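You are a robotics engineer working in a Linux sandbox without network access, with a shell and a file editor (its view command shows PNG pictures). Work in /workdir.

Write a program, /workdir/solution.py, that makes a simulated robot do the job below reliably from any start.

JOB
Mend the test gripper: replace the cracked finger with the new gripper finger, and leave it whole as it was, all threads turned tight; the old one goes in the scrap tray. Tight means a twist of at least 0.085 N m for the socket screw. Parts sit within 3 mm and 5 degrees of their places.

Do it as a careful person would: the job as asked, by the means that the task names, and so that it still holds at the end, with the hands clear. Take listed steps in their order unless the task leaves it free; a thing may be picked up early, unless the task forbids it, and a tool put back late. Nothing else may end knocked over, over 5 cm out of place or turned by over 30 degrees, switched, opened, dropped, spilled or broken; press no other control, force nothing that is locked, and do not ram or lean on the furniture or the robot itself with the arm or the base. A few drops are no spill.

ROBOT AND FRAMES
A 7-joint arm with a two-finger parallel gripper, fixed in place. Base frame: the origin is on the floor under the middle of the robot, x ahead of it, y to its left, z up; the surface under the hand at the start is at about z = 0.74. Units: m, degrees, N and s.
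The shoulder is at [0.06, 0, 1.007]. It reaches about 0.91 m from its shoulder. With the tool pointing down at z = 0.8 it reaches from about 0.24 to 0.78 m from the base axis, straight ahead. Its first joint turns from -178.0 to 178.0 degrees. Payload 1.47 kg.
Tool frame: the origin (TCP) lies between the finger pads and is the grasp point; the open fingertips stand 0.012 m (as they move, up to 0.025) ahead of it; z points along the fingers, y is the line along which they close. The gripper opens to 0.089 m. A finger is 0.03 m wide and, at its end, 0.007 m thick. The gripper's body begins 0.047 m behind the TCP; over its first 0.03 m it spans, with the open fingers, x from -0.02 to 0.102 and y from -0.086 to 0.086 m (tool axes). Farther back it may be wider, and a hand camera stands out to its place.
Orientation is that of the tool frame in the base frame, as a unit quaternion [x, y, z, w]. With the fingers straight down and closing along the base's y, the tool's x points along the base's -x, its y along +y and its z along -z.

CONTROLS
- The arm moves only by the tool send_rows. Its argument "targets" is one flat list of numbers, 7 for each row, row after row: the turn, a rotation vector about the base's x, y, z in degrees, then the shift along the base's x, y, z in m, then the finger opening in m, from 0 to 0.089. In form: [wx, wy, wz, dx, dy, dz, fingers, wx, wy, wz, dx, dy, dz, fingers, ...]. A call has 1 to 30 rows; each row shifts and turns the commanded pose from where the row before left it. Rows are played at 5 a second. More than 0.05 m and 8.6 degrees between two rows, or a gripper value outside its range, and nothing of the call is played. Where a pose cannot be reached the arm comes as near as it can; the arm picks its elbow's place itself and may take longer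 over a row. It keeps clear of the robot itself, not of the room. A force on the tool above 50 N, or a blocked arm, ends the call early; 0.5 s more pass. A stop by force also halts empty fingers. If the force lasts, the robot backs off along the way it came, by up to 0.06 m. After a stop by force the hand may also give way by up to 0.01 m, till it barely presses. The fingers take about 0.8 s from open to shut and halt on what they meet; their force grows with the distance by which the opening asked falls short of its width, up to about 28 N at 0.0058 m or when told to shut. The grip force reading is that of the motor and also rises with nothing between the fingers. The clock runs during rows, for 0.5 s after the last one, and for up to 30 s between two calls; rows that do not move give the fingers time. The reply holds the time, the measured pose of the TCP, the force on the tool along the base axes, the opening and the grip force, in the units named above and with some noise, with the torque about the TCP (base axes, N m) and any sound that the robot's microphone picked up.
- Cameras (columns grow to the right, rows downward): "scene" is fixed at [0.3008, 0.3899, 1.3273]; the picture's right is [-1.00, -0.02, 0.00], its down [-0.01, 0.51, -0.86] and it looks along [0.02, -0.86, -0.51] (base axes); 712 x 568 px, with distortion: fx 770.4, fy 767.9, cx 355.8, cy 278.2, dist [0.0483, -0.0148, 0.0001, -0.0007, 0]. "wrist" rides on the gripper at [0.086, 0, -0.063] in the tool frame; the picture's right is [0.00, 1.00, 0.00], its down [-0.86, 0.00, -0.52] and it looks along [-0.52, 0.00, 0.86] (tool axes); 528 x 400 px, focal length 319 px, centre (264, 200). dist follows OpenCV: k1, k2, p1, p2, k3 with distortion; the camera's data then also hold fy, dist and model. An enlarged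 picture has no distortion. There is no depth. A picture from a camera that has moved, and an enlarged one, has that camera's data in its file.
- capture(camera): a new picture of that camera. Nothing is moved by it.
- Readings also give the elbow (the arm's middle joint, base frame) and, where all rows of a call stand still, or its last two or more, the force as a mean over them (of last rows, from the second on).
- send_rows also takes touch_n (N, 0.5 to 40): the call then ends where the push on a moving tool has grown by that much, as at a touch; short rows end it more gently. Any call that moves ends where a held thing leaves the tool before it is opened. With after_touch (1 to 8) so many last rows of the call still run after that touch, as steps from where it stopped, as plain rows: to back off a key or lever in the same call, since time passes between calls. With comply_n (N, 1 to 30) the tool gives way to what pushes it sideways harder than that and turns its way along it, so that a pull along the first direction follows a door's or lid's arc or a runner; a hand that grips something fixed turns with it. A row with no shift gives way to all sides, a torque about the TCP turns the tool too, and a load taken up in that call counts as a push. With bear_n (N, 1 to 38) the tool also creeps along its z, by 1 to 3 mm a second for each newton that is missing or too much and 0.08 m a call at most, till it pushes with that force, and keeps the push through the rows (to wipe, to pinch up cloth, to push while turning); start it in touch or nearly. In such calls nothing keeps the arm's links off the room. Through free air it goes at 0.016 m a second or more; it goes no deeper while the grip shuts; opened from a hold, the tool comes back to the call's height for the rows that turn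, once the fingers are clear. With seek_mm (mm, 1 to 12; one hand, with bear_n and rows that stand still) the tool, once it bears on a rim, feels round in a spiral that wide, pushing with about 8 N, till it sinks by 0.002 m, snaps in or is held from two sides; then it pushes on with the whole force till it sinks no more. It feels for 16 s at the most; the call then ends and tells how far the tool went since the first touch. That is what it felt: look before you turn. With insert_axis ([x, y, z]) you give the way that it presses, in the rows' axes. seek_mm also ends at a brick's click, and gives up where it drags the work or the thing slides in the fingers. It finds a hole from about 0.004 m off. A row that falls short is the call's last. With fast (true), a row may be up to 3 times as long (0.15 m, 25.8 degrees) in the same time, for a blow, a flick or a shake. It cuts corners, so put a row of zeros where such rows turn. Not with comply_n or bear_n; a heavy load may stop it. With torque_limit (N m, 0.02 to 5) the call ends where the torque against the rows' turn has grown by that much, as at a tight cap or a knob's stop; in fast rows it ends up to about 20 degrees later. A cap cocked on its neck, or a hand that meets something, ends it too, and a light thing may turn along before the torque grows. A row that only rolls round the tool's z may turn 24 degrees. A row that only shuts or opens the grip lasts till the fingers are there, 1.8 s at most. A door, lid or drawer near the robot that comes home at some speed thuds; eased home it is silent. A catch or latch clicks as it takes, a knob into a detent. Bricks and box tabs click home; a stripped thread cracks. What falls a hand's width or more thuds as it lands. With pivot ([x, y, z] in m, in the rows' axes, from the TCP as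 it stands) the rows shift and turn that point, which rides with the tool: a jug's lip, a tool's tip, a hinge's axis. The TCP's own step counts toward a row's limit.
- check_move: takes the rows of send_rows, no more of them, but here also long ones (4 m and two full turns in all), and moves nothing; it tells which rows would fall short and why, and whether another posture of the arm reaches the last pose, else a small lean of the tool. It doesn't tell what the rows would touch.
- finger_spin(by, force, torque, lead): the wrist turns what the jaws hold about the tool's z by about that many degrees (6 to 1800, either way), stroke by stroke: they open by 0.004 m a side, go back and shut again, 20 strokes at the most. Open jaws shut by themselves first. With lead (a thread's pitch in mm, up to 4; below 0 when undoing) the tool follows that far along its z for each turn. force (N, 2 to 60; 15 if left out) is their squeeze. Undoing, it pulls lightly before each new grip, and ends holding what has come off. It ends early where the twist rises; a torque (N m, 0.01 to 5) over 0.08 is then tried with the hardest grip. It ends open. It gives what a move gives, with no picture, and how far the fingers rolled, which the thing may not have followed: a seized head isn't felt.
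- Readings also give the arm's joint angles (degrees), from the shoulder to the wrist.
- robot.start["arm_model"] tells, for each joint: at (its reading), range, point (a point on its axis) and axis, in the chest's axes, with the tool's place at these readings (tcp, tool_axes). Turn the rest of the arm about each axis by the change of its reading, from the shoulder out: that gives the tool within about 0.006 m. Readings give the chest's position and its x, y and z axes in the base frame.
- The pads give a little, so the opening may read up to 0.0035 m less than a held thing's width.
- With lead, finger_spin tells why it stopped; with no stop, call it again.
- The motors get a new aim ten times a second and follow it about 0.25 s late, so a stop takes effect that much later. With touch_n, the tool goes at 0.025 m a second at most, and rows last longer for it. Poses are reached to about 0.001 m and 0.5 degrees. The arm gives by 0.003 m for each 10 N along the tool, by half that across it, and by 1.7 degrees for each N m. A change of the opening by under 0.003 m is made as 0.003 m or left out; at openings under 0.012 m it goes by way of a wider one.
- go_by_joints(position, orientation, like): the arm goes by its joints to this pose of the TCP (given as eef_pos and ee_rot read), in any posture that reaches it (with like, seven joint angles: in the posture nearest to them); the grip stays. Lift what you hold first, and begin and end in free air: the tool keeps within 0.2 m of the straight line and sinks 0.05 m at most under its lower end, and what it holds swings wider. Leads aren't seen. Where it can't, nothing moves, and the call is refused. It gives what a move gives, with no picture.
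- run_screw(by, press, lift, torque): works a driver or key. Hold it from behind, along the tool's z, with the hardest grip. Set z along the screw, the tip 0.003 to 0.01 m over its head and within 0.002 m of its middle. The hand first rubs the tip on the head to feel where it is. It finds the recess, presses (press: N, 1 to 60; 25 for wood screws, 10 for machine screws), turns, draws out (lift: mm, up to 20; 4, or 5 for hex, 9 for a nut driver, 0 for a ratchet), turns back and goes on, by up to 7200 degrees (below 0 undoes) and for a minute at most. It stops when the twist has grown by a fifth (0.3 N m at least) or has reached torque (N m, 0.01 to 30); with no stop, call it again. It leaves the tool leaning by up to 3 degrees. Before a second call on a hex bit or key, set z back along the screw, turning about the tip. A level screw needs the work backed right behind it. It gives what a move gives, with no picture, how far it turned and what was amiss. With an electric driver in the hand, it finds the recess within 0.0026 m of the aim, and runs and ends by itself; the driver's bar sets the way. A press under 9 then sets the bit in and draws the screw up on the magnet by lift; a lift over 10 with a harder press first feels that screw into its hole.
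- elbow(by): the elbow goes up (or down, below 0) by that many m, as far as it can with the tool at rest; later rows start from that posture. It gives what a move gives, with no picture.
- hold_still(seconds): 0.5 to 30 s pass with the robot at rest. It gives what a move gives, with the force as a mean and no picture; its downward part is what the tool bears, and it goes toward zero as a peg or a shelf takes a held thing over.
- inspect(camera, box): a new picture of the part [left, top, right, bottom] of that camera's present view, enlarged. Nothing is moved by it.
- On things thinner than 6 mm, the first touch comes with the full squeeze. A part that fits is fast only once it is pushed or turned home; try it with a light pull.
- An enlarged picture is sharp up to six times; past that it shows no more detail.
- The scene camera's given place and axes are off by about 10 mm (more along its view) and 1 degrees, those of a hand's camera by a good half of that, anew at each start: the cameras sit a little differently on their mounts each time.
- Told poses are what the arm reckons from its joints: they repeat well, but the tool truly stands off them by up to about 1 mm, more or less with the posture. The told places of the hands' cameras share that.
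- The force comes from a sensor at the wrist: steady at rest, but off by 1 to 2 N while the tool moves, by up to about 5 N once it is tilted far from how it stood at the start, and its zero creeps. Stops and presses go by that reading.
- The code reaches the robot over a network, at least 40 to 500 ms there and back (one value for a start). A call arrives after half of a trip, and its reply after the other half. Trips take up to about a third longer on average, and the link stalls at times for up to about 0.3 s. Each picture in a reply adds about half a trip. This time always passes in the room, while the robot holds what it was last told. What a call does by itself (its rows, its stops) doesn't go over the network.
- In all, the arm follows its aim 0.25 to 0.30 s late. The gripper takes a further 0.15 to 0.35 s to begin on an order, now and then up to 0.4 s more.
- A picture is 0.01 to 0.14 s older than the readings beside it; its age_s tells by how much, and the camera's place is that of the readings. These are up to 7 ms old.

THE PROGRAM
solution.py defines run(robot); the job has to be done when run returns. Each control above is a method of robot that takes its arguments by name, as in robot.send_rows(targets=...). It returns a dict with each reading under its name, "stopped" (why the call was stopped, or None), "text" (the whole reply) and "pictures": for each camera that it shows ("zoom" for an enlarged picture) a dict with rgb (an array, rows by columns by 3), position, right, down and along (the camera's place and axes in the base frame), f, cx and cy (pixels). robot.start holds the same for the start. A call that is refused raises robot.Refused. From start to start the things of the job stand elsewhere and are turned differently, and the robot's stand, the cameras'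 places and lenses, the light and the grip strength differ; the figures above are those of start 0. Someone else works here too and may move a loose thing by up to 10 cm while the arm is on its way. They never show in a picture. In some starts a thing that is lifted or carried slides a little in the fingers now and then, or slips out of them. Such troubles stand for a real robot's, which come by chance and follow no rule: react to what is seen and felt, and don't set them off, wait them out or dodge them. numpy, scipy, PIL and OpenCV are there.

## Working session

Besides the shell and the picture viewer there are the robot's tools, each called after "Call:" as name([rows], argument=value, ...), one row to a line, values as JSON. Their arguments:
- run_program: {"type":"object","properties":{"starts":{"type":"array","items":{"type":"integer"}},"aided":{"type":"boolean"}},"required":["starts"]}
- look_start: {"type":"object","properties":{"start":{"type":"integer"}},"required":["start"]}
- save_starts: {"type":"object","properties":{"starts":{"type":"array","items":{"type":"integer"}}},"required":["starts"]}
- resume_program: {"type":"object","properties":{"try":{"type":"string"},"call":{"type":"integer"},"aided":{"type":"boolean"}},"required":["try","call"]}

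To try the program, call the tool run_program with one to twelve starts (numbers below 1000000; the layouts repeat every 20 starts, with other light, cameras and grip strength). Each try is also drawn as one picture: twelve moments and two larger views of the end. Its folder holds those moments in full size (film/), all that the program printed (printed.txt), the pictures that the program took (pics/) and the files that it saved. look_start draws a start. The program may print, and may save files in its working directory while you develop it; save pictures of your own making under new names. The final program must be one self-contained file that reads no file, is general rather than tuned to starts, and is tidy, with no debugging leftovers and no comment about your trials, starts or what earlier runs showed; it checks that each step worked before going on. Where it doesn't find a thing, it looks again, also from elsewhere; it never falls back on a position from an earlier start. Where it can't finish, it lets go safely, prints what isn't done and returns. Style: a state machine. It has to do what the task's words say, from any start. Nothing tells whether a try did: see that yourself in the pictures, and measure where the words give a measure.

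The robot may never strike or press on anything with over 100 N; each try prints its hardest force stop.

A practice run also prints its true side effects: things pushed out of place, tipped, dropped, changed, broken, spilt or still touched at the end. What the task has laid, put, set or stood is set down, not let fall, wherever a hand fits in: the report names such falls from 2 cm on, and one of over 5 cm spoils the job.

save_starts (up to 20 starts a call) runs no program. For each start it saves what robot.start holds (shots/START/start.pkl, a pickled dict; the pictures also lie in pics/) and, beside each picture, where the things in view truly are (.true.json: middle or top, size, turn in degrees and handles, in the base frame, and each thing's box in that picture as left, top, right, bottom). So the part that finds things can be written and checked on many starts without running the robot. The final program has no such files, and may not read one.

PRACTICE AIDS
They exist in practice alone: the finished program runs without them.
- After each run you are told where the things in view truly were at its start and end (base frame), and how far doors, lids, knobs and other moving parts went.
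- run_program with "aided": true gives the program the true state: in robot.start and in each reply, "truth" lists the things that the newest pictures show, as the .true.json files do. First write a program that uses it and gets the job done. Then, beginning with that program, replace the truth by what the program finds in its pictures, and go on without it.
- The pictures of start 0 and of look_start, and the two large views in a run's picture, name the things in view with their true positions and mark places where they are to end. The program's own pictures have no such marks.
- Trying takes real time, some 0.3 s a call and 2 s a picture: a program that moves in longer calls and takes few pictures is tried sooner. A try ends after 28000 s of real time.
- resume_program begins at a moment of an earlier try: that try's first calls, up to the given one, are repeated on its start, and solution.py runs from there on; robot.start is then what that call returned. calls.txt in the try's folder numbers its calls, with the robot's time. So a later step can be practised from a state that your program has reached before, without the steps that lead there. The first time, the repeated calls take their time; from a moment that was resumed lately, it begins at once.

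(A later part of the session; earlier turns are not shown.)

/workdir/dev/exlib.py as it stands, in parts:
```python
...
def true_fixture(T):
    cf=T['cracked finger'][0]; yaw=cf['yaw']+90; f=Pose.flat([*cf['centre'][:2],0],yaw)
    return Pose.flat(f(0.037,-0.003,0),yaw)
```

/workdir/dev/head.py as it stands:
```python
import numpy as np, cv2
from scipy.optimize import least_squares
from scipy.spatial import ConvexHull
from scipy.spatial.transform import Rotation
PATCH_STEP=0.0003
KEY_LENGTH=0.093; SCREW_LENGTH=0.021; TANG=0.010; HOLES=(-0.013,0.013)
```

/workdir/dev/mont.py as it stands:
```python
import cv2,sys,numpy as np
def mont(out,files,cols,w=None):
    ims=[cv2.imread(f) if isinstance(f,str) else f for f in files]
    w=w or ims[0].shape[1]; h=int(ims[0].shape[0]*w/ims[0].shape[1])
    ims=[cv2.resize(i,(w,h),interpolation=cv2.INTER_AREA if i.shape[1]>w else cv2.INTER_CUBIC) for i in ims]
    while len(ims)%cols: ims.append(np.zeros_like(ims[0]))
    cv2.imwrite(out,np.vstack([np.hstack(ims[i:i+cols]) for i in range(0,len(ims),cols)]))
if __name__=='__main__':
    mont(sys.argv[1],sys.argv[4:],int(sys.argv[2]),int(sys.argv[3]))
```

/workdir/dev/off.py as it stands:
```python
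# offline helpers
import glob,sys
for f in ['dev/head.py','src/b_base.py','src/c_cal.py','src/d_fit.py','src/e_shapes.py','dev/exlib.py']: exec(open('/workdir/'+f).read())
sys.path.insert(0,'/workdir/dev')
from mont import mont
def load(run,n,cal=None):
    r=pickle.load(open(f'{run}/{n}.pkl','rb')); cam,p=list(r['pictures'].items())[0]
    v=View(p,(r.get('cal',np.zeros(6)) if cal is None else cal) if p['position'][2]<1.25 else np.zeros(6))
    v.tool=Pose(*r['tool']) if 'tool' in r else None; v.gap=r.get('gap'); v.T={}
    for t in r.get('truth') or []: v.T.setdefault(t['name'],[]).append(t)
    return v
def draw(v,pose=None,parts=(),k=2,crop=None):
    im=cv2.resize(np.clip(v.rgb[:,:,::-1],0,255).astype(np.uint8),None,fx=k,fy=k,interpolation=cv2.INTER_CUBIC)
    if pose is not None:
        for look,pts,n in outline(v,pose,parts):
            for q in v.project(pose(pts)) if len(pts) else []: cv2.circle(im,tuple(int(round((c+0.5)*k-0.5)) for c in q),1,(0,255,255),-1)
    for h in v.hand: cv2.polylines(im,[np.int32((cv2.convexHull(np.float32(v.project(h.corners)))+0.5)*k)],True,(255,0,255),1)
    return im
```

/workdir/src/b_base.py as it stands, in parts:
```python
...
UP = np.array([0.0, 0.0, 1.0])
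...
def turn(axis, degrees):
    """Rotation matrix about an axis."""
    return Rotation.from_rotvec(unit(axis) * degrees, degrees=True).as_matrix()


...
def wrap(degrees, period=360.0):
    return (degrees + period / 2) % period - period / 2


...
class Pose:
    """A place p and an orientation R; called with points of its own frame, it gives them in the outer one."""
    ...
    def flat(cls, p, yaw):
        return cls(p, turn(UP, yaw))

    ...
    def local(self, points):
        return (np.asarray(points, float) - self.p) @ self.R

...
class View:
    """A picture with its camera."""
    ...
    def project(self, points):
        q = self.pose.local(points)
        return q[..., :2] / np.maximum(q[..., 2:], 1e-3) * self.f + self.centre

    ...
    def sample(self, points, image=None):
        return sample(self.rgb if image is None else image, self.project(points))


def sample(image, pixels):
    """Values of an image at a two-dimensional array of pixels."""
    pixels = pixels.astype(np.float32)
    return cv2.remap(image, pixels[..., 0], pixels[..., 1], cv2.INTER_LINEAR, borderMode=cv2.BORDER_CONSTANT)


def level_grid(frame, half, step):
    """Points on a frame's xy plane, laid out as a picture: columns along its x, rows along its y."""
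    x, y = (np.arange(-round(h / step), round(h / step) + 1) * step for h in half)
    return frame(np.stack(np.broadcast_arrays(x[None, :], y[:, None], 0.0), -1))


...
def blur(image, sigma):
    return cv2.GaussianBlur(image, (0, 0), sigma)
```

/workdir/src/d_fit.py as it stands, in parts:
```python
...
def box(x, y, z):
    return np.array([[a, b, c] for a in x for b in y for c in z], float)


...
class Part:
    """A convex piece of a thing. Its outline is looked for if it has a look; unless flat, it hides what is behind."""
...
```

View /workdir/dev/m.png

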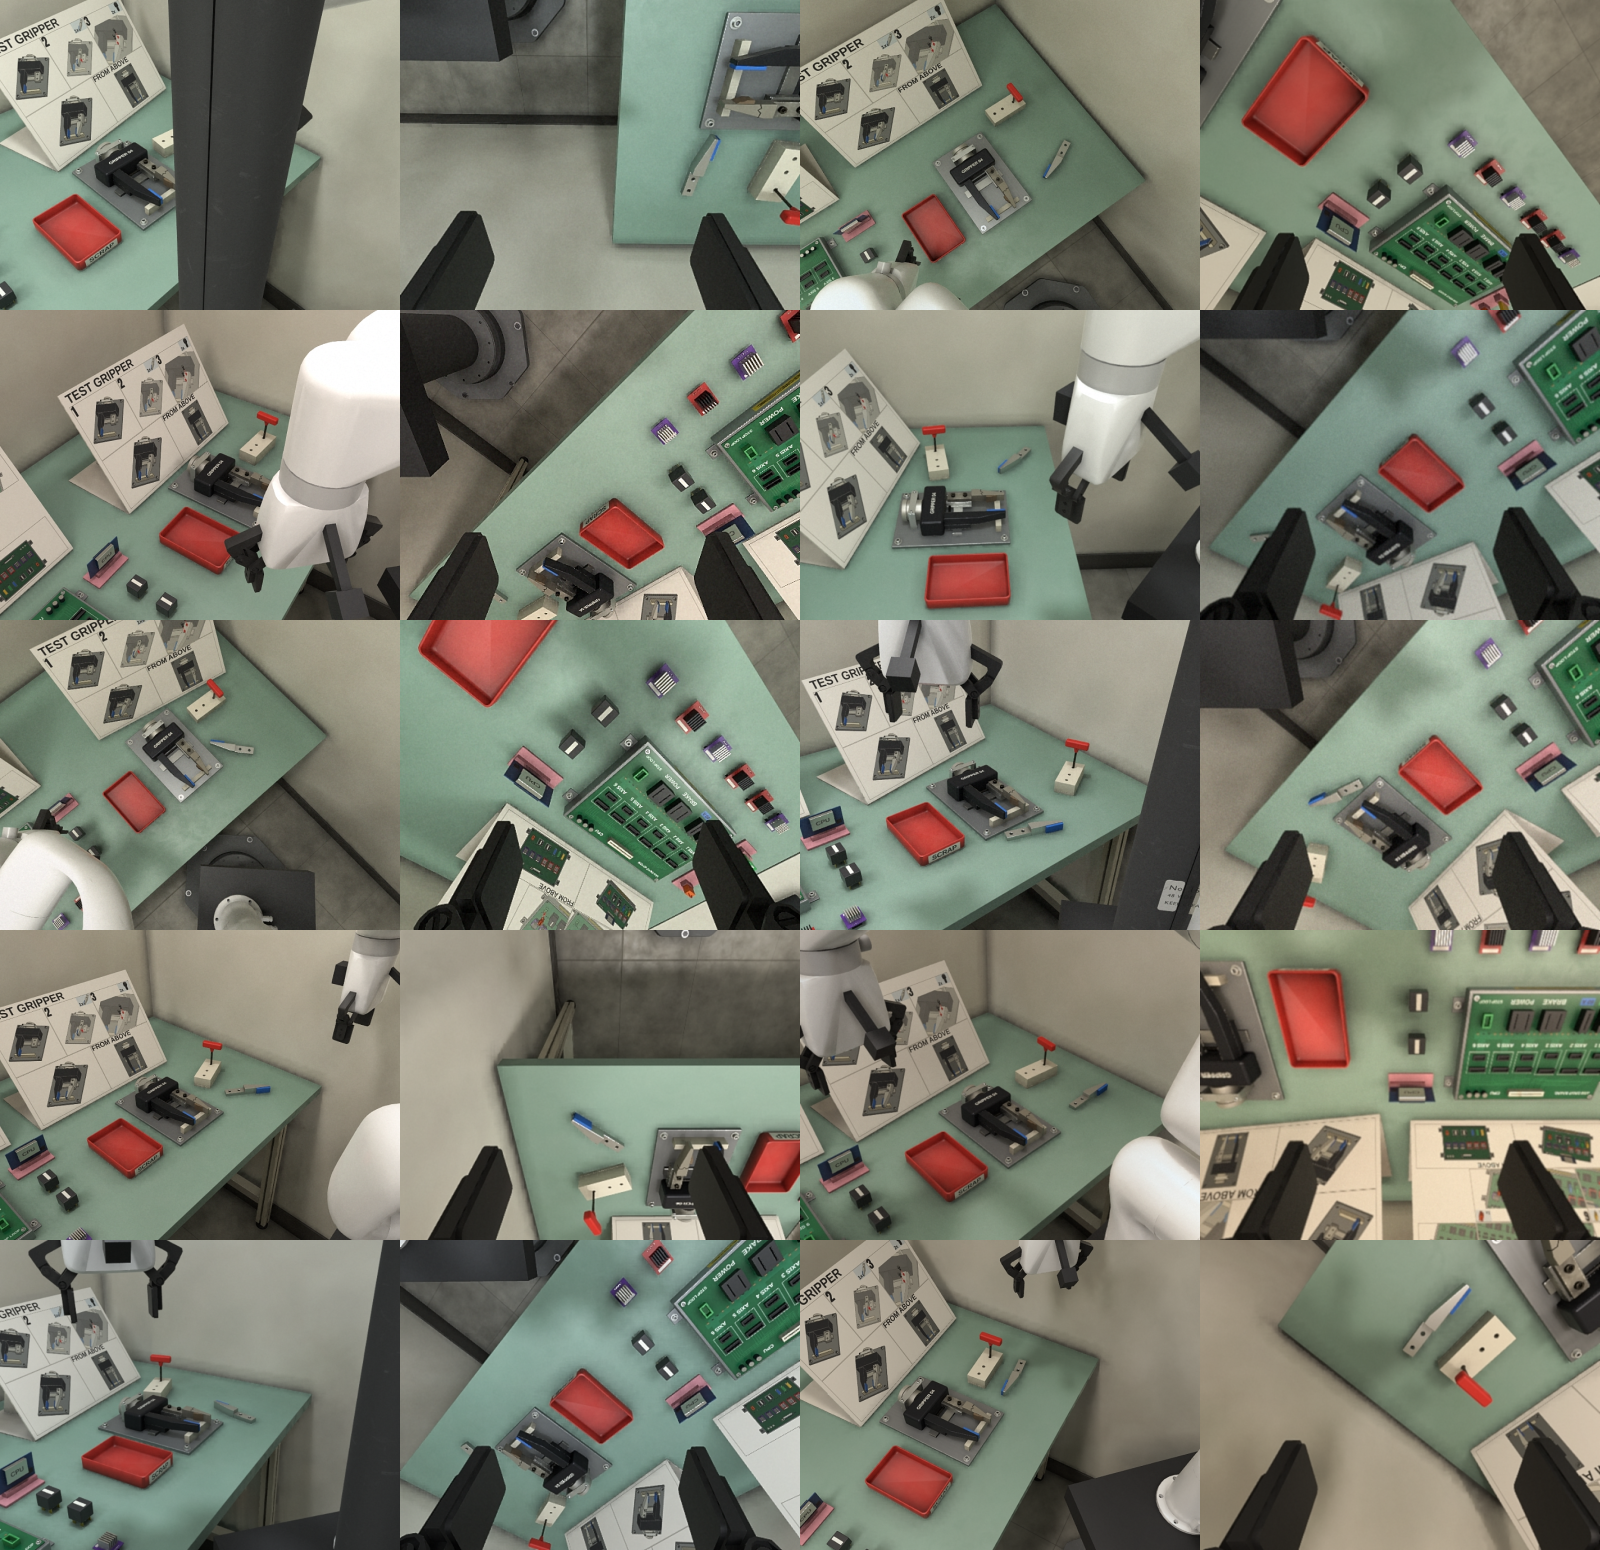

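```bash
cd /workdir; cat > src/f_find.py <<'E'

# ---------------------------------------------------------------- searching pictures for things

def colour_maps(view):
    """For each kind of colour, a picture from -1 (not that colour) to 1; 0 where the hand is in the way."""
    r, g, b = np.moveaxis(np.log(blur(view.rgb, 0.8) + 12), -1, 0)
    greenness = g - (r + b) / 2
    bench = (greenness > 0.08) & (greenness < 0.2) & (g >= np.median(g) - 0.3)
    if bench.sum() < 500:
        bench = greenness >= np.percentile(greenness, 95)
    warm, cool, light = (m - np.median(m[bench]) for m in (r - g, b - g, g))
    maps = {"bench": np.minimum((0.065 - np.abs(warm)) / 0.025, (0.2 - np.abs(cool)) / 0.05),
            "red": (warm - 0.5) / 0.1,
            "blue": (b - r - 0.35) / 0.15,
            "dark": (-light - 0.55) / 0.2,
            "cream": np.minimum.reduce([(warm - 0.08) / 0.03, (0.35 - warm) / 0.05, (light + 0.3) / 0.15])}
    seen = np.ones(g.shape, np.uint8)
    for part in view.hand:
        corners = part.corners[view.pose.local(part.corners)[:, 2] > 0.01]
        if len(corners) > 2:
            cv2.fillConvexPoly(seen, cv2.convexHull(np.int32(view.project(corners))), 0)
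    return {name: np.float32(np.clip(m, -1, 1) * seen) for name, m in maps.items()}


def find_pattern(views, marks, around, half, step, yaws, allowed=None):
    """Searches level places within `half` of a point for a pattern; gives its frame on the bench and a score up to 1.

    Each mark is (colour, weight, x range, y range, height over the bench). allowed(points) may rule places out.
    """
    size = int(max(np.hypot(x, y) for _, _, xs, ys, _ in marks for x in xs for y in ys) / step) + 2
    grid = level_grid(Pose([around[0], around[1], BENCH], np.eye(3)), [half + size * step] * 2, step)
    maps, layers = [colour_maps(view) for view in views], {}
    for colour, z in {(mark[0], mark[4]) for mark in marks}:
        layer = sum(view.sample(grid + z * UP, blur(m[colour], 0.3 * step * view.f / (view.pose.p[2] - BENCH)))
                    for view, m in zip(views, maps))
        layers[colour, z] = np.clip(layer, -1, 1)
    places = grid[size:-size, size:-size]
    barred = ~allowed(places) if allowed else np.zeros(places.shape[:2], bool)
    best = (-1.0, Pose.flat(places[0, 0], 0))
    for yaw in yaws:
        kernels = {key: np.zeros((2 * size + 1,) * 2, np.float32) for key in layers}
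        for colour, weight, xs, ys, z in marks:
            corners = (box(xs, ys, [0])[[0, 1, 3, 2]] @ turn(UP, yaw).T)[:, :2] / step + size
            area = cv2.fillConvexPoly(np.zeros_like(kernels[colour, z]), np.int32(corners * 16), 1.0, shift=4)
            kernels[colour, z] += weight * area / area.sum()
        score = sum(cv2.matchTemplate(layers[key], kernels[key], cv2.TM_CCORR) for key in layers)
        score = np.where(barred, -1, blur(score, 1.0) / sum(abs(mark[1]) for mark in marks))
        if score.max() > best[0]:
            best = (float(score.max()), Pose.flat(places.reshape(-1, 3)[score.argmax()], yaw))
    return best[1], best[0]


def search(views, marks, around, half, step, period=360, allowed=None):
    """find_pattern over all headings, and then more finely near the best."""
    rough, _ = find_pattern(views, marks, around, half, step, np.arange(0, period, 10), allowed)
    return find_pattern(views, marks, rough.p, 2 * step, step / 3, rough.yaw + np.arange(-8, 9, 2))
E
cat > src/e2_marks.py <<'E'


FIXTURE_MARKS = [("bench", -2, (-0.104, 0.132), (-0.044, 0.112), 0.006),
                 ("bench", 0.5, (-0.135, -0.112), (-0.044, 0.112), 0.0),
                 ("bench", 0.5, (-0.104, 0.132), (0.120, 0.145), 0.0),
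                 ("bench", 0.5, (-0.104, 0.132), (-0.075, -0.052), 0.0),
                 ("dark", 2, (0.032, 0.073), (-0.019, 0.087), 0.052),
                 ("dark", 1, (-0.060, 0.030), (0.061, 0.077), 0.048),
                 ("dark", -0.5, (-0.070, -0.025), (-0.008, 0.008), 0.048),
                 ("blue", 0.5, (-0.097, -0.062), (0.054, 0.060), 0.048),
                 ("red", 1, (-0.090, 0.048), (0.160, 0.248), 0.015)]
TRAY_MARKS = [("red", 2, (-0.075, 0.075), (-0.050, 0.050), 0.028)] + [
    ("red", -0.5, xs, ys, 0.028) for xs, ys in (((-0.085, -0.076), (-0.05, 0.05)), ((0.076, 0.085), (-0.05, 0.05)),
                                                ((-0.075, 0.075), (-0.06, -0.051)), ((-0.075, 0.075), (0.051, 0.06)))]
BLOCK_MARKS = [("cream", 3, (-0.050, 0.050), (-0.022, 0.022), 0.032)] + [
    ("cream", -0.5, xs, ys, 0.032) for xs, ys in (((-0.064, -0.054), (-0.024, 0.024)), ((0.054, 0.064), (-0.024, 0.024)),
                                                  ((-0.052, 0.052), (-0.036, -0.026)), ((-0.052, 0.052), (0.026, 0.036)))]
HANDLE_MARKS = [("red", 3, (-0.026, 0.026), (-0.007, 0.007), 0.102)] + [
    ("red", -0.5, xs, ys, 0.102) for xs, ys in (((-0.045, -0.034), (-0.01, 0.01)), ((0.034, 0.045), (-0.01, 0.01)),
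                                                ((-0.028, 0.028), (-0.028, -0.016)), ((-0.028, 0.028), (0.016, 0.028)))]
FINGER_MARKS = [("blue", 2, (-0.097, -0.061), (0.010, 0.015), 0.018),
                ("bench", -1, (-0.026, 0.024), (-0.008, 0.008), 0.010),
                ("bench", -1, (-0.065, -0.028), (-0.004, 0.008), 0.020),
                ("dark", -0.3, (-0.060, 0.024), (-0.004, 0.008), 0.015),
                ("bench", 0.5, (-0.100, 0.025), (-0.026, -0.014), 0.010),
                ("bench", 0.5, (-0.055, 0.025), (0.014, 0.026), 0.010),
                ("bench", 0.3, (0.029, 0.040), (-0.010, 0.010), 0.010)]
E
sed -i "s#'src/e_shapes.py',#'src/e_shapes.py','src/e2_marks.py','src/f_find.py',#" dev/off.py; echo 'BENCH=0.74' >> dev/head.py
cat > dev/t10.py <<'E'
exec(open('/workdir/dev/off.py').read())
import time
for s in range(20):
    m=pickle.load(open(f'/workdir/shots/{s}/start.pkl','rb')); T={}
    for f in glob.glob(f'/workdir/shots/{s}/pics/*.true.json'):
        d=json.load(open(f)); d=d if isinstance(d,list) else d.get('things',d)
        for t in d: T.setdefault(t['name'],[]).append(t)
    F=true_fixture(T); out=f'{s:2d}'
    for V in (['scene'],['scene','wrist']):
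        t=time.time(); P,q=search([View(m['pictures'][c]) for c in V],FIXTURE_MARKS,[0.3,0],0.8,0.012)
        out+=f"  {np.round(F.local(P.p)[:2]*1000)} {wrap(P.yaw-F.yaw):.0f} q{q:.2f} {time.time()-t:.1f}s"
    print(out)
for run in sorted(glob.glob('/workdir/runs/0*/survey.pkl')):
    run=run[:-11]
    try: v=load(run,'survey',np.zeros(6)); F=true_fixture(v.T)
    except Exception as e: continue
    if run.split('/')[-1][:3] in('009','011','010'): continue
    t=time.time(); P,q=search([v],FIXTURE_MARKS,F.p+[0.02,0.01,0],0.15,0.006); out=f"{run[-10:]} fx{np.round(F.local(P.p)[:2]*1000)} {wrap(P.yaw-F.yaw):.0f} q{q:.2f}"
    off=lambda p:~((np.abs(P.local(p)[...,0]-0.014)<0.12)&(np.abs(P.local(p)[...,1]-0.034)<0.08))
    for name,M,per,d in (('gripper finger',FINGER_MARKS,360,(-0.037,0.003,0)),('hex key',HANDLE_MARKS,180,(0,0,0)),('tool block',BLOCK_MARKS,180,(0,0,0)),('scrap tray',TRAY_MARKS,180,(0,0,0))):
        Q,q=search([v],M,F.p,0.3,0.004,per,off)
        if name in v.T: t0=v.T[name][0]; out+=f" | {np.round((Q(*d)-t0['centre'])[:2]*1000).astype(int)} {wrap(Q.yaw-t0['yaw']-90,per):.0f} q{q:.2f}"
        else: out+=f' | none q{q:.2f}'
    print(out,f'{time.time()-t:.1f}s')
E
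python3 dev/t10.py
```

```text
 0  [ 3. -7.] -1 q0.78 0.2s  [ -0. -10.] -1 q0.84 0.2s
 1  [18. -5.] 0 q0.72 0.2s  [ 2. -1.] 0 q0.75 0.2s
 2  [ -5. -43.] 1 q0.81 0.2s  [-475.   42.] 27 q0.54 0.2s
 3  [8. 2.] 1 q0.76 0.2s  [2. 2.] -1 q0.80 0.2s
 4  [-19.  10.] -1 q0.77 0.2s  [-19.  10.] -1 q0.76 0.2s
 5  [4. 0.] -1 q0.83 0.2s  [7. 3.] 1 q0.80 0.2s
 6  [ 2. -8.] -1 q0.58 0.2s  [  2. -13.] -1 q0.65 0.2s
 7  [-3. -1.] -1 q0.77 0.2s  [-9. -1.] -1 q0.82 0.2s
 8  [-12.  16.] 0 q0.74 0.2s  [-8.  8.] 0 q0.77 0.2s
 9  [23. 39.] 1 q0.74 0.2s  [493. 254.] -75 q0.49 0.2s
10  [ 2. -2.] -1 q0.78 0.2s  [ 2. -2.] -1 q0.78 0.2s
11  [-9. 19.] -1 q0.78 0.2s  [-1.  5.] 1 q0.71 0.2s
12  [ 51. -43.] -1 q0.76 0.2s  [ 3. -6.] -1 q0.59 0.2s
13  [-20.  19.] 0 q0.78 0.2s  [-20.  19.] 0 q0.78 0.2s
14  [ 14. -32.] -2 q0.80 0.2s  [-18. -12.] -4 q0.59 0.2s
15  [-4. 18.] 1 q0.70 0.2s  [-7.  9.] 1 q0.74 0.2s
16  [-8.  4.] 0 q0.76 0.2s  [-4.  4.] 0 q0.77 0.2s
17  [  2. -18.] -2 q0.79 0.2s  [-2. -6.] 0 q0.76 0.2s
18  [24. -8.] 2 q0.70 0.2s  [  0. -12.] 0 q0.70 0.2s
19  [ 14. -21.] -1 q0.65 0.2s  [-0.  4.] -1 q0.64 0.2s
006_start1 fx[4. 4.] 0 q0.38 | [-8  3] -2 q0.92 | [-5  1] -1 q0.99 | [-12   2] -89 q0.87 | [-4  6] 2 q0.69 0.6s
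06_start12 fx[-1. -4.] -1 q0.35 | [-2 -2] -1 q0.69 | [-6  0] 3 q0.98 | [-3  5] -83 q0.79 | [ 4 -5] -1 q0.81 0.6s
006_start4 fx[-11.  -3.] -1 q0.45 | [-9  7] -2 q0.96 | [-11   6] -3 q0.99 | [-7 11] -87 q0.86 | [-9  6] 1 q0.76 0.6s
006_start8 fx[ 0. -6.] -2 q0.42 | [ 1 -5] -1 q0.64 | [  1 -11] -2 q1.00 | [ 4 -4] 88 q0.77 | [ 5 -1] 2 q0.70 0.5s
07_start17 fx[-2.  0.] -2 q0.39 | [ 2 -1] -1 q0.71 | [ 5 -4] 1 q1.00 | [7 5] -89 q0.88 | [ 4 11] 2 q0.67 0.6s
07_start23 fx[-1. -1.] -1 q0.35 | [278 291] 100 q0.44 | [-10   4] 2 q0.98 | [-13   7] -90 q0.91 | [ 5 -5] -1 q0.80 0.6s
07_start26 fx[-1.  1.] -1 q0.37 | [-3  5] -1 q0.93 | [-5  3] 0 q0.99 | [-9 10] -90 q0.89 | [-1 -1] 1 q0.76 0.6s
07_start29 fx[-0. -3.] -1 q0.40 | [ 49 484] -7 q0.36 | [-4  0] 1 q0.99 | [-7  3] -89 q0.93 | [ 2 -4] 1 q0.78 0.6s
07_start30 fx[-137.  106.] 47 q0.33 | [5 3] -1 q0.80 | [4 9] 0 q0.97 | [ 8 12] -90 q0.88 | [-5 -2] -1 q0.83 0.6s
07_start33 fx[-2.  2.] 0 q0.41 | [-1 -3] -2 q0.88 | [3 0] -3 q1.00 | [-4 -1] 89 q0.88 | [-3  1] 2 q0.67 0.6s
07_start35 fx[-4.  1.] -1 q0.43 | [-6  1] 0 q0.91 | [-5 -1] 8 q0.93 | [-9  2] -90 q0.84 | [-5 -1] 1 q0.74 0.6s
07_start36 fx[-142.  142.] 48 q0.40 | [ 26 241] -96 q0.52 | [ 7 -8] -4 q1.00 | [ 8 -1] -86 q0.83 | [12 -3] 2 q0.70 0.6s
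07_start39 fx[-1. -4.] -1 q0.41 | [ 3 -6] -1 q0.77 | [ 4 -2] -4 q0.99 | [-2  0] -90 q0.92 | [-1 -3] 1 q0.74 0.6s
007_start4 fx[-13.  -4.] -1 q0.45 | [-9  7] -2 q0.96 | [-11   6] -3 q0.99 | [-7 11] -87 q0.86 | [-9  6] 1 q0.77 0.6s
008_start0 fx[1. 4.] -1 q0.50 | [3 5] -2 q0.76 | [2 2] -3 q0.99 | [8 7] 89 q0.89 | [6 2] 1 q0.71 0.5s
08_start13 fx[ 6. -2.] 0 q0.54 | [4 1] -2 q0.82 | [7 5] -5 q1.00 | [1 5] -89 q0.89 | [1 6] -2 q0.70 0.6s
08_start16 fx[ 2. -6.] 0 q0.38 | [2 2] -2 q0.67 | [-1  2] -2 q0.98 | [0 7] -90 q0.90 | [ 1 -9] -2 q0.82 0.6s
08_start18 fx[ 4. -2.] -2 q0.42 | [7 6] -1 q0.89 | [4 7] 0 q0.98 | [ 3 12] -90 q0.93 | [5 0] -2 q0.79 0.6s
008_start2 fx[ 3. -3.] -1 q0.58 | [2 2] 1 q0.73 | [0 2] -2 q0.98 | [-7  7] 88 q0.87 | [ 2 -1] -1 q0.79 0.5s
008_start8 fx[ 2. -6.] -2 q0.50 | [ 0 -7] -1 q0.83 | [  2 -11] -2 q1.00 | [ 6 -4] -90 q0.86 | [ 4 -1] -2 q0.67 0.5s
```

```bash
cd /workdir; cat > dev/t9.py <<'E'
exec(open('/workdir/dev/off.py').read())
ims=[]
for r in ('007_start23','007_start29','007_start36','007_start30'):
    v=load('/workdir/runs/'+r,'survey'); ims.append(v.rgb[:,:,::-1].astype(np.uint8)); m=colour_maps(v)
    ims.append(np.uint8(127+127*np.stack([m['blue'],m['bench'],m['dark']],-1)))
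mont('/workdir/dev/m.png',ims,4,480)
E
python3 dev/t9.py
```

```text
(no output)
```

View /workdir/dev/m.png

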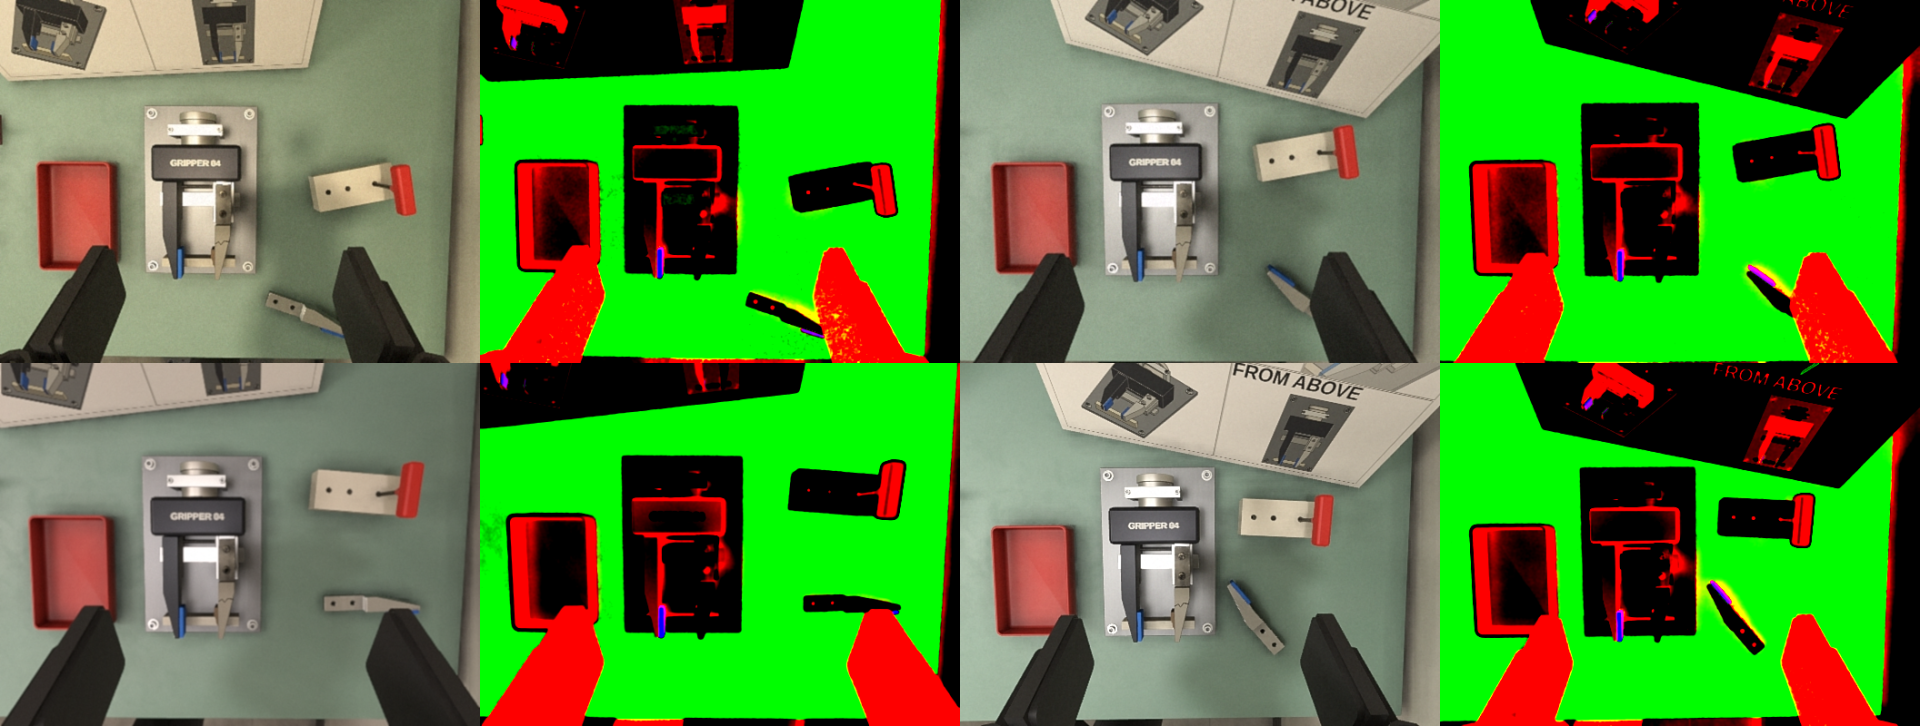

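```bash
cd /workdir; cat >> src/e_shapes.py <<'E'


def fingertip(gap):
    """How far the fingertips stand ahead of the TCP at an opening."""
    return float(np.interp(gap, [0.035, 0.05, 0.07, 0.089], [0.025, 0.0235, 0.019, 0.012]))


def hand_shape(gap):
    """The robot's hand in the tool frame, as boxes: both fingers first, then the body and the camera."""
    tip, boxes = fingertip(gap), []
    for side in (-1, 1):
        boxes += [box((-0.016, 0.016), side * (gap / 2 + np.array([0, 0.007])), (tip - 0.045, tip)),
                  box((-0.013, 0.013), side * (gap / 2 + np.array([0.005, 0.016])), (tip - 0.06, tip - 0.012)),
                  box((-0.016, 0.016), side * np.array([gap / 2, max(0.062, gap / 2 + 0.042)]), (-0.08, tip - 0.05))]
    return boxes + [box((-0.03, 0.03), (-0.055, 0.055), (-0.2, -0.047)),
                    box((0.03, 0.104), (-0.022, 0.022), (-0.14, -0.047)),
                    box((-0.06, 0.04), (-0.045, 0.045), (-0.2, -0.085))]
E
cat > dev/t9.py <<'E'
exec(open('/workdir/dev/off.py').read())
ims=[]
for r,n in (('010_start16','survey'),('010_start16','kz1'),('010_start16','n1'),('010_start16','k7'),('010_start16','hw0'),('010_start16','h0')):
    v=load('/workdir/runs/'+r,n); v.hand=[Part(None,v.tool(b)) for b in hand_shape(v.gap)[:6]]; ims.append(draw(v))
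for n in ('g0','g1','g2'):
    v=load('/workdir/runs/010_start16',n); v.hand=[Part(None,v.tool(b)) for b in hand_shape(v.gap)]; ims.append(draw(v))
mont('/workdir/dev/m.png',ims,3,640)
E
python3 dev/t9.py
```

```text
(no output)
```

View /workdir/dev/m.png

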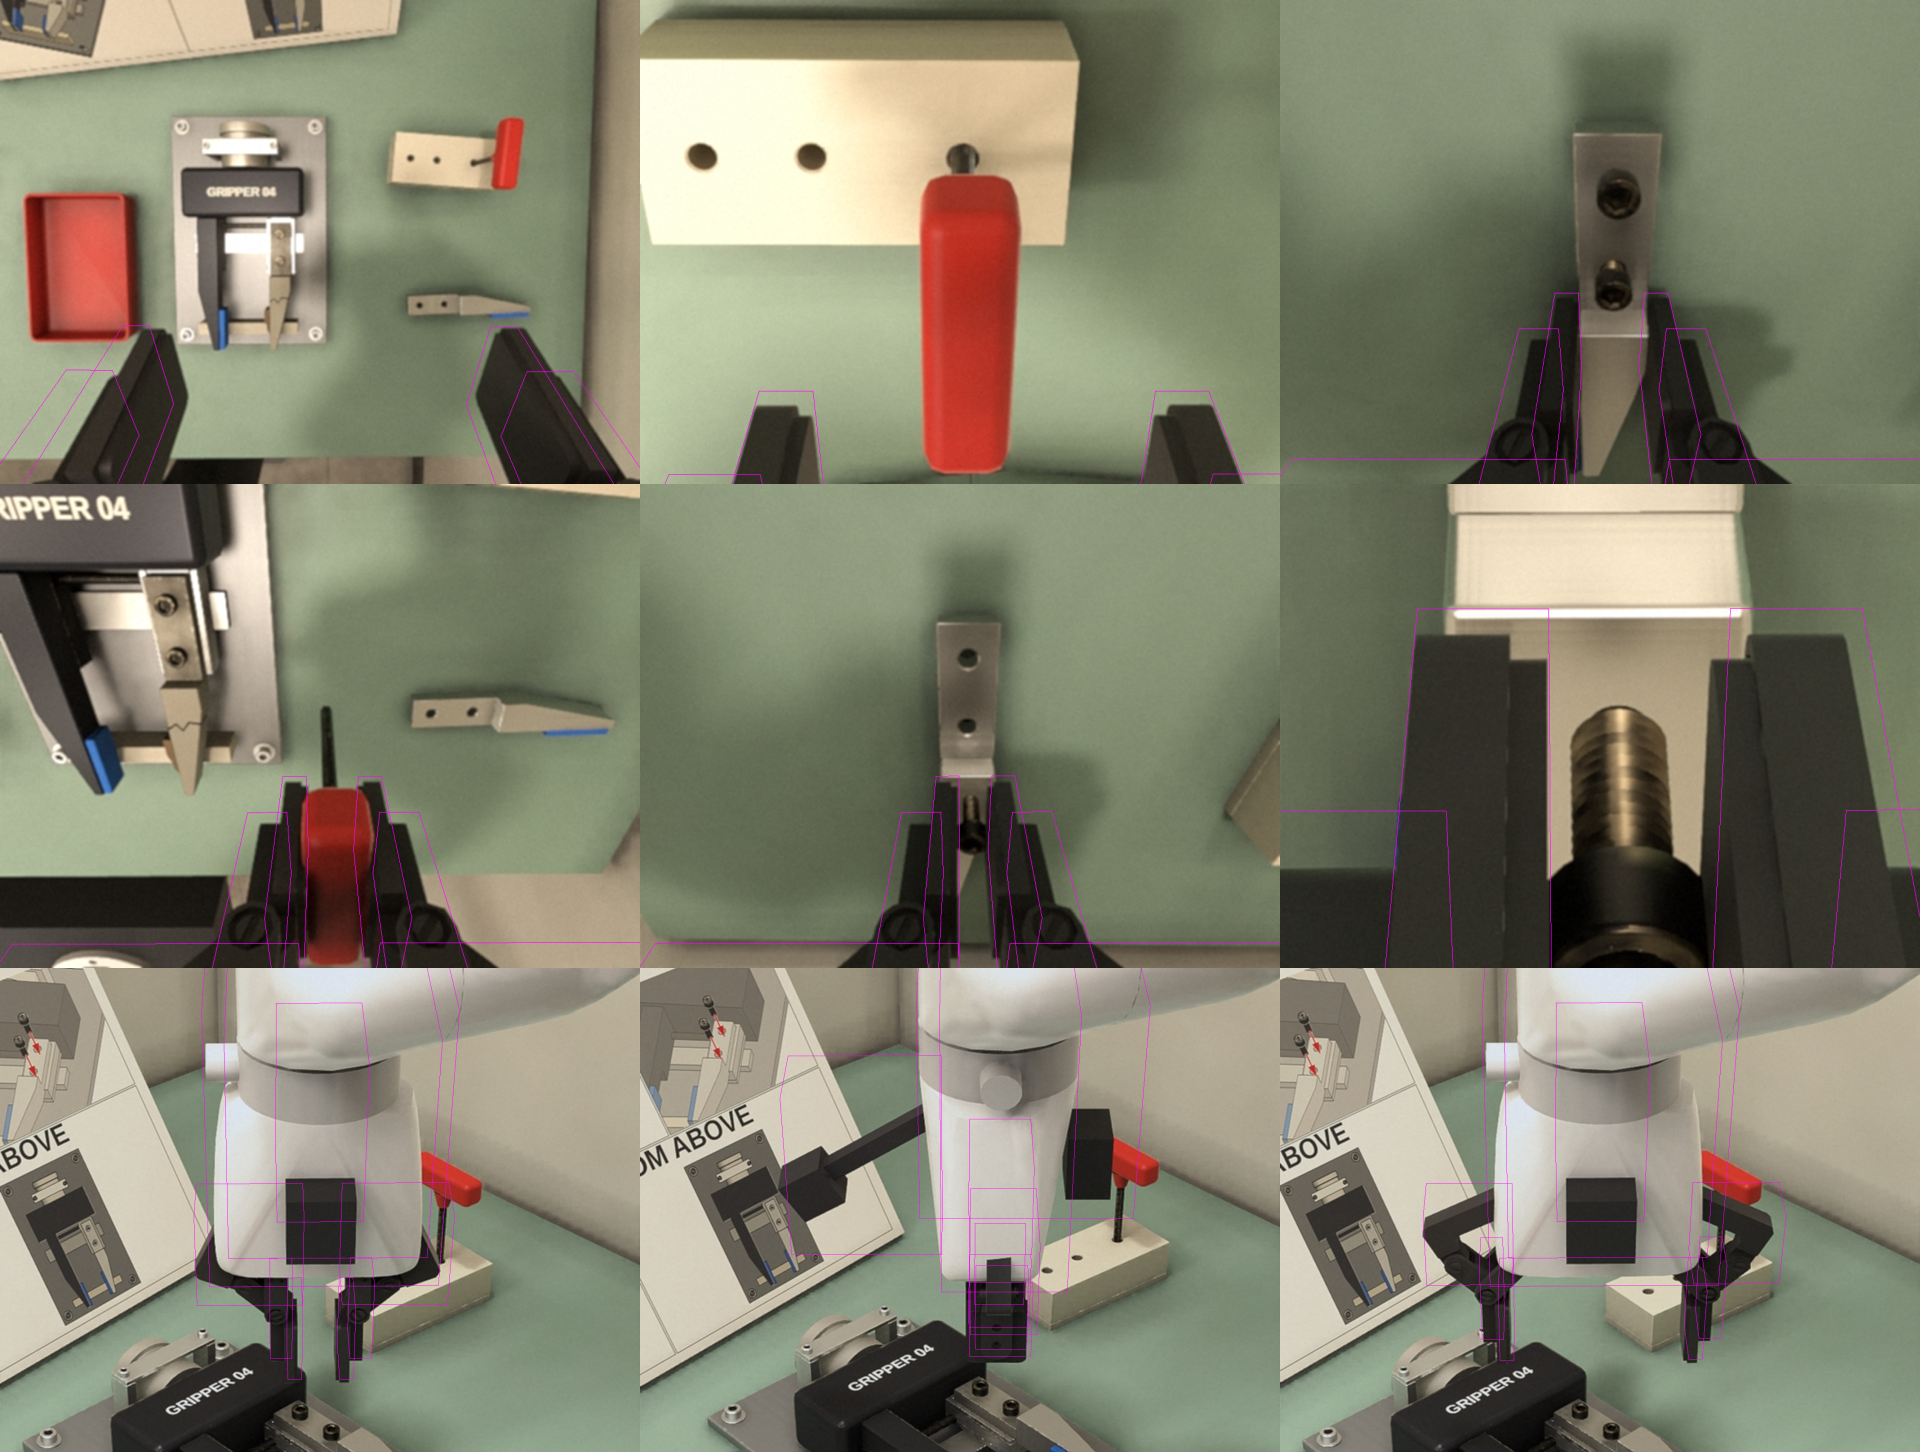

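```bash
cd /workdir; cat runs/*/log.jsonl | python3 -c "
import sys,json,re,collections
c=collections.Counter()
for l in sys.stdin:
    e=json.loads(l); r=e['reply']
    for x in r.get('text','').split('\n'):
        if not x.startswith(('t:','eef_pos','ee_rot','ft_force','mean force','wrist_torque','finger_gap','grip_force','joint angles','elbow','chest')):
            c[(bool(r.get('stopped')),re.sub(r'-?[\d.]+','#',x)[:230])]+=1
for k,v in c.most_common(30): print(v,k)
"
```

```text
2999 (False, "joints allow a turn about the tool's z of: [#, #]")
472 (False, '# times; it has an f, cx and cy of its own')
450 (False, 'taken')
265 (False, 'stops so far: #, the hardest at # N')
191 (True, "joints allow a turn about the tool's z of: [#, #]")
155 (True, "stopped in row #: the force on the tool changed by as much as was asked; the commanded pose now lies on the row's line, as far along as the tool got")
54 (True, 'stops so far: #, the hardest at # N')
15 (True, 'stopped in row #: the force on the tool passed its limit at # N (the readings are from after the stop); the commanded pose is now the measured one')
10 (True, 'stopped in row #: the torque grew by the amount asked; the commanded pose is now the measured one')
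7 (True, 'stopped in row #: the held thing left the tool; the commanded pose is now the measured one')
7 (False, "out of reach, approached as far as the arm can: row # (row #: the arm can't take that pose from this posture; short by # m and # degrees)")
7 (False, 'the tool went since the first touch: [#, #, #]')
4 (False, 'heard: thud')
4 (True, 'the tool went since the first touch: [#, #, #]')
4 (True, 'stopped in row #: it sank and bears again, or is held from two sides; the commanded pose is now the measured one')
1 (False, 'heard: thud, thud')
```

```bash
cd /workdir; cat > dev/t9.py <<'E'
exec(open('/workdir/dev/off.py').read())
ims=[]
for r,n in (('011_start2','g1'),('011_start13','g0'),('011_start13','g1'),('011_start3','g1'),('011_start16','g3'),('011_start17','g0')):
    v=load('/workdir/runs/'+r,n); z=load('/workdir/runs/'+r,n+'z'); ims+=[draw(v,k=1),draw(z,k=1)]
mont('/workdir/dev/m.png',ims,4,480)
E
python3 dev/t9.py
```

```text
(no output)
```

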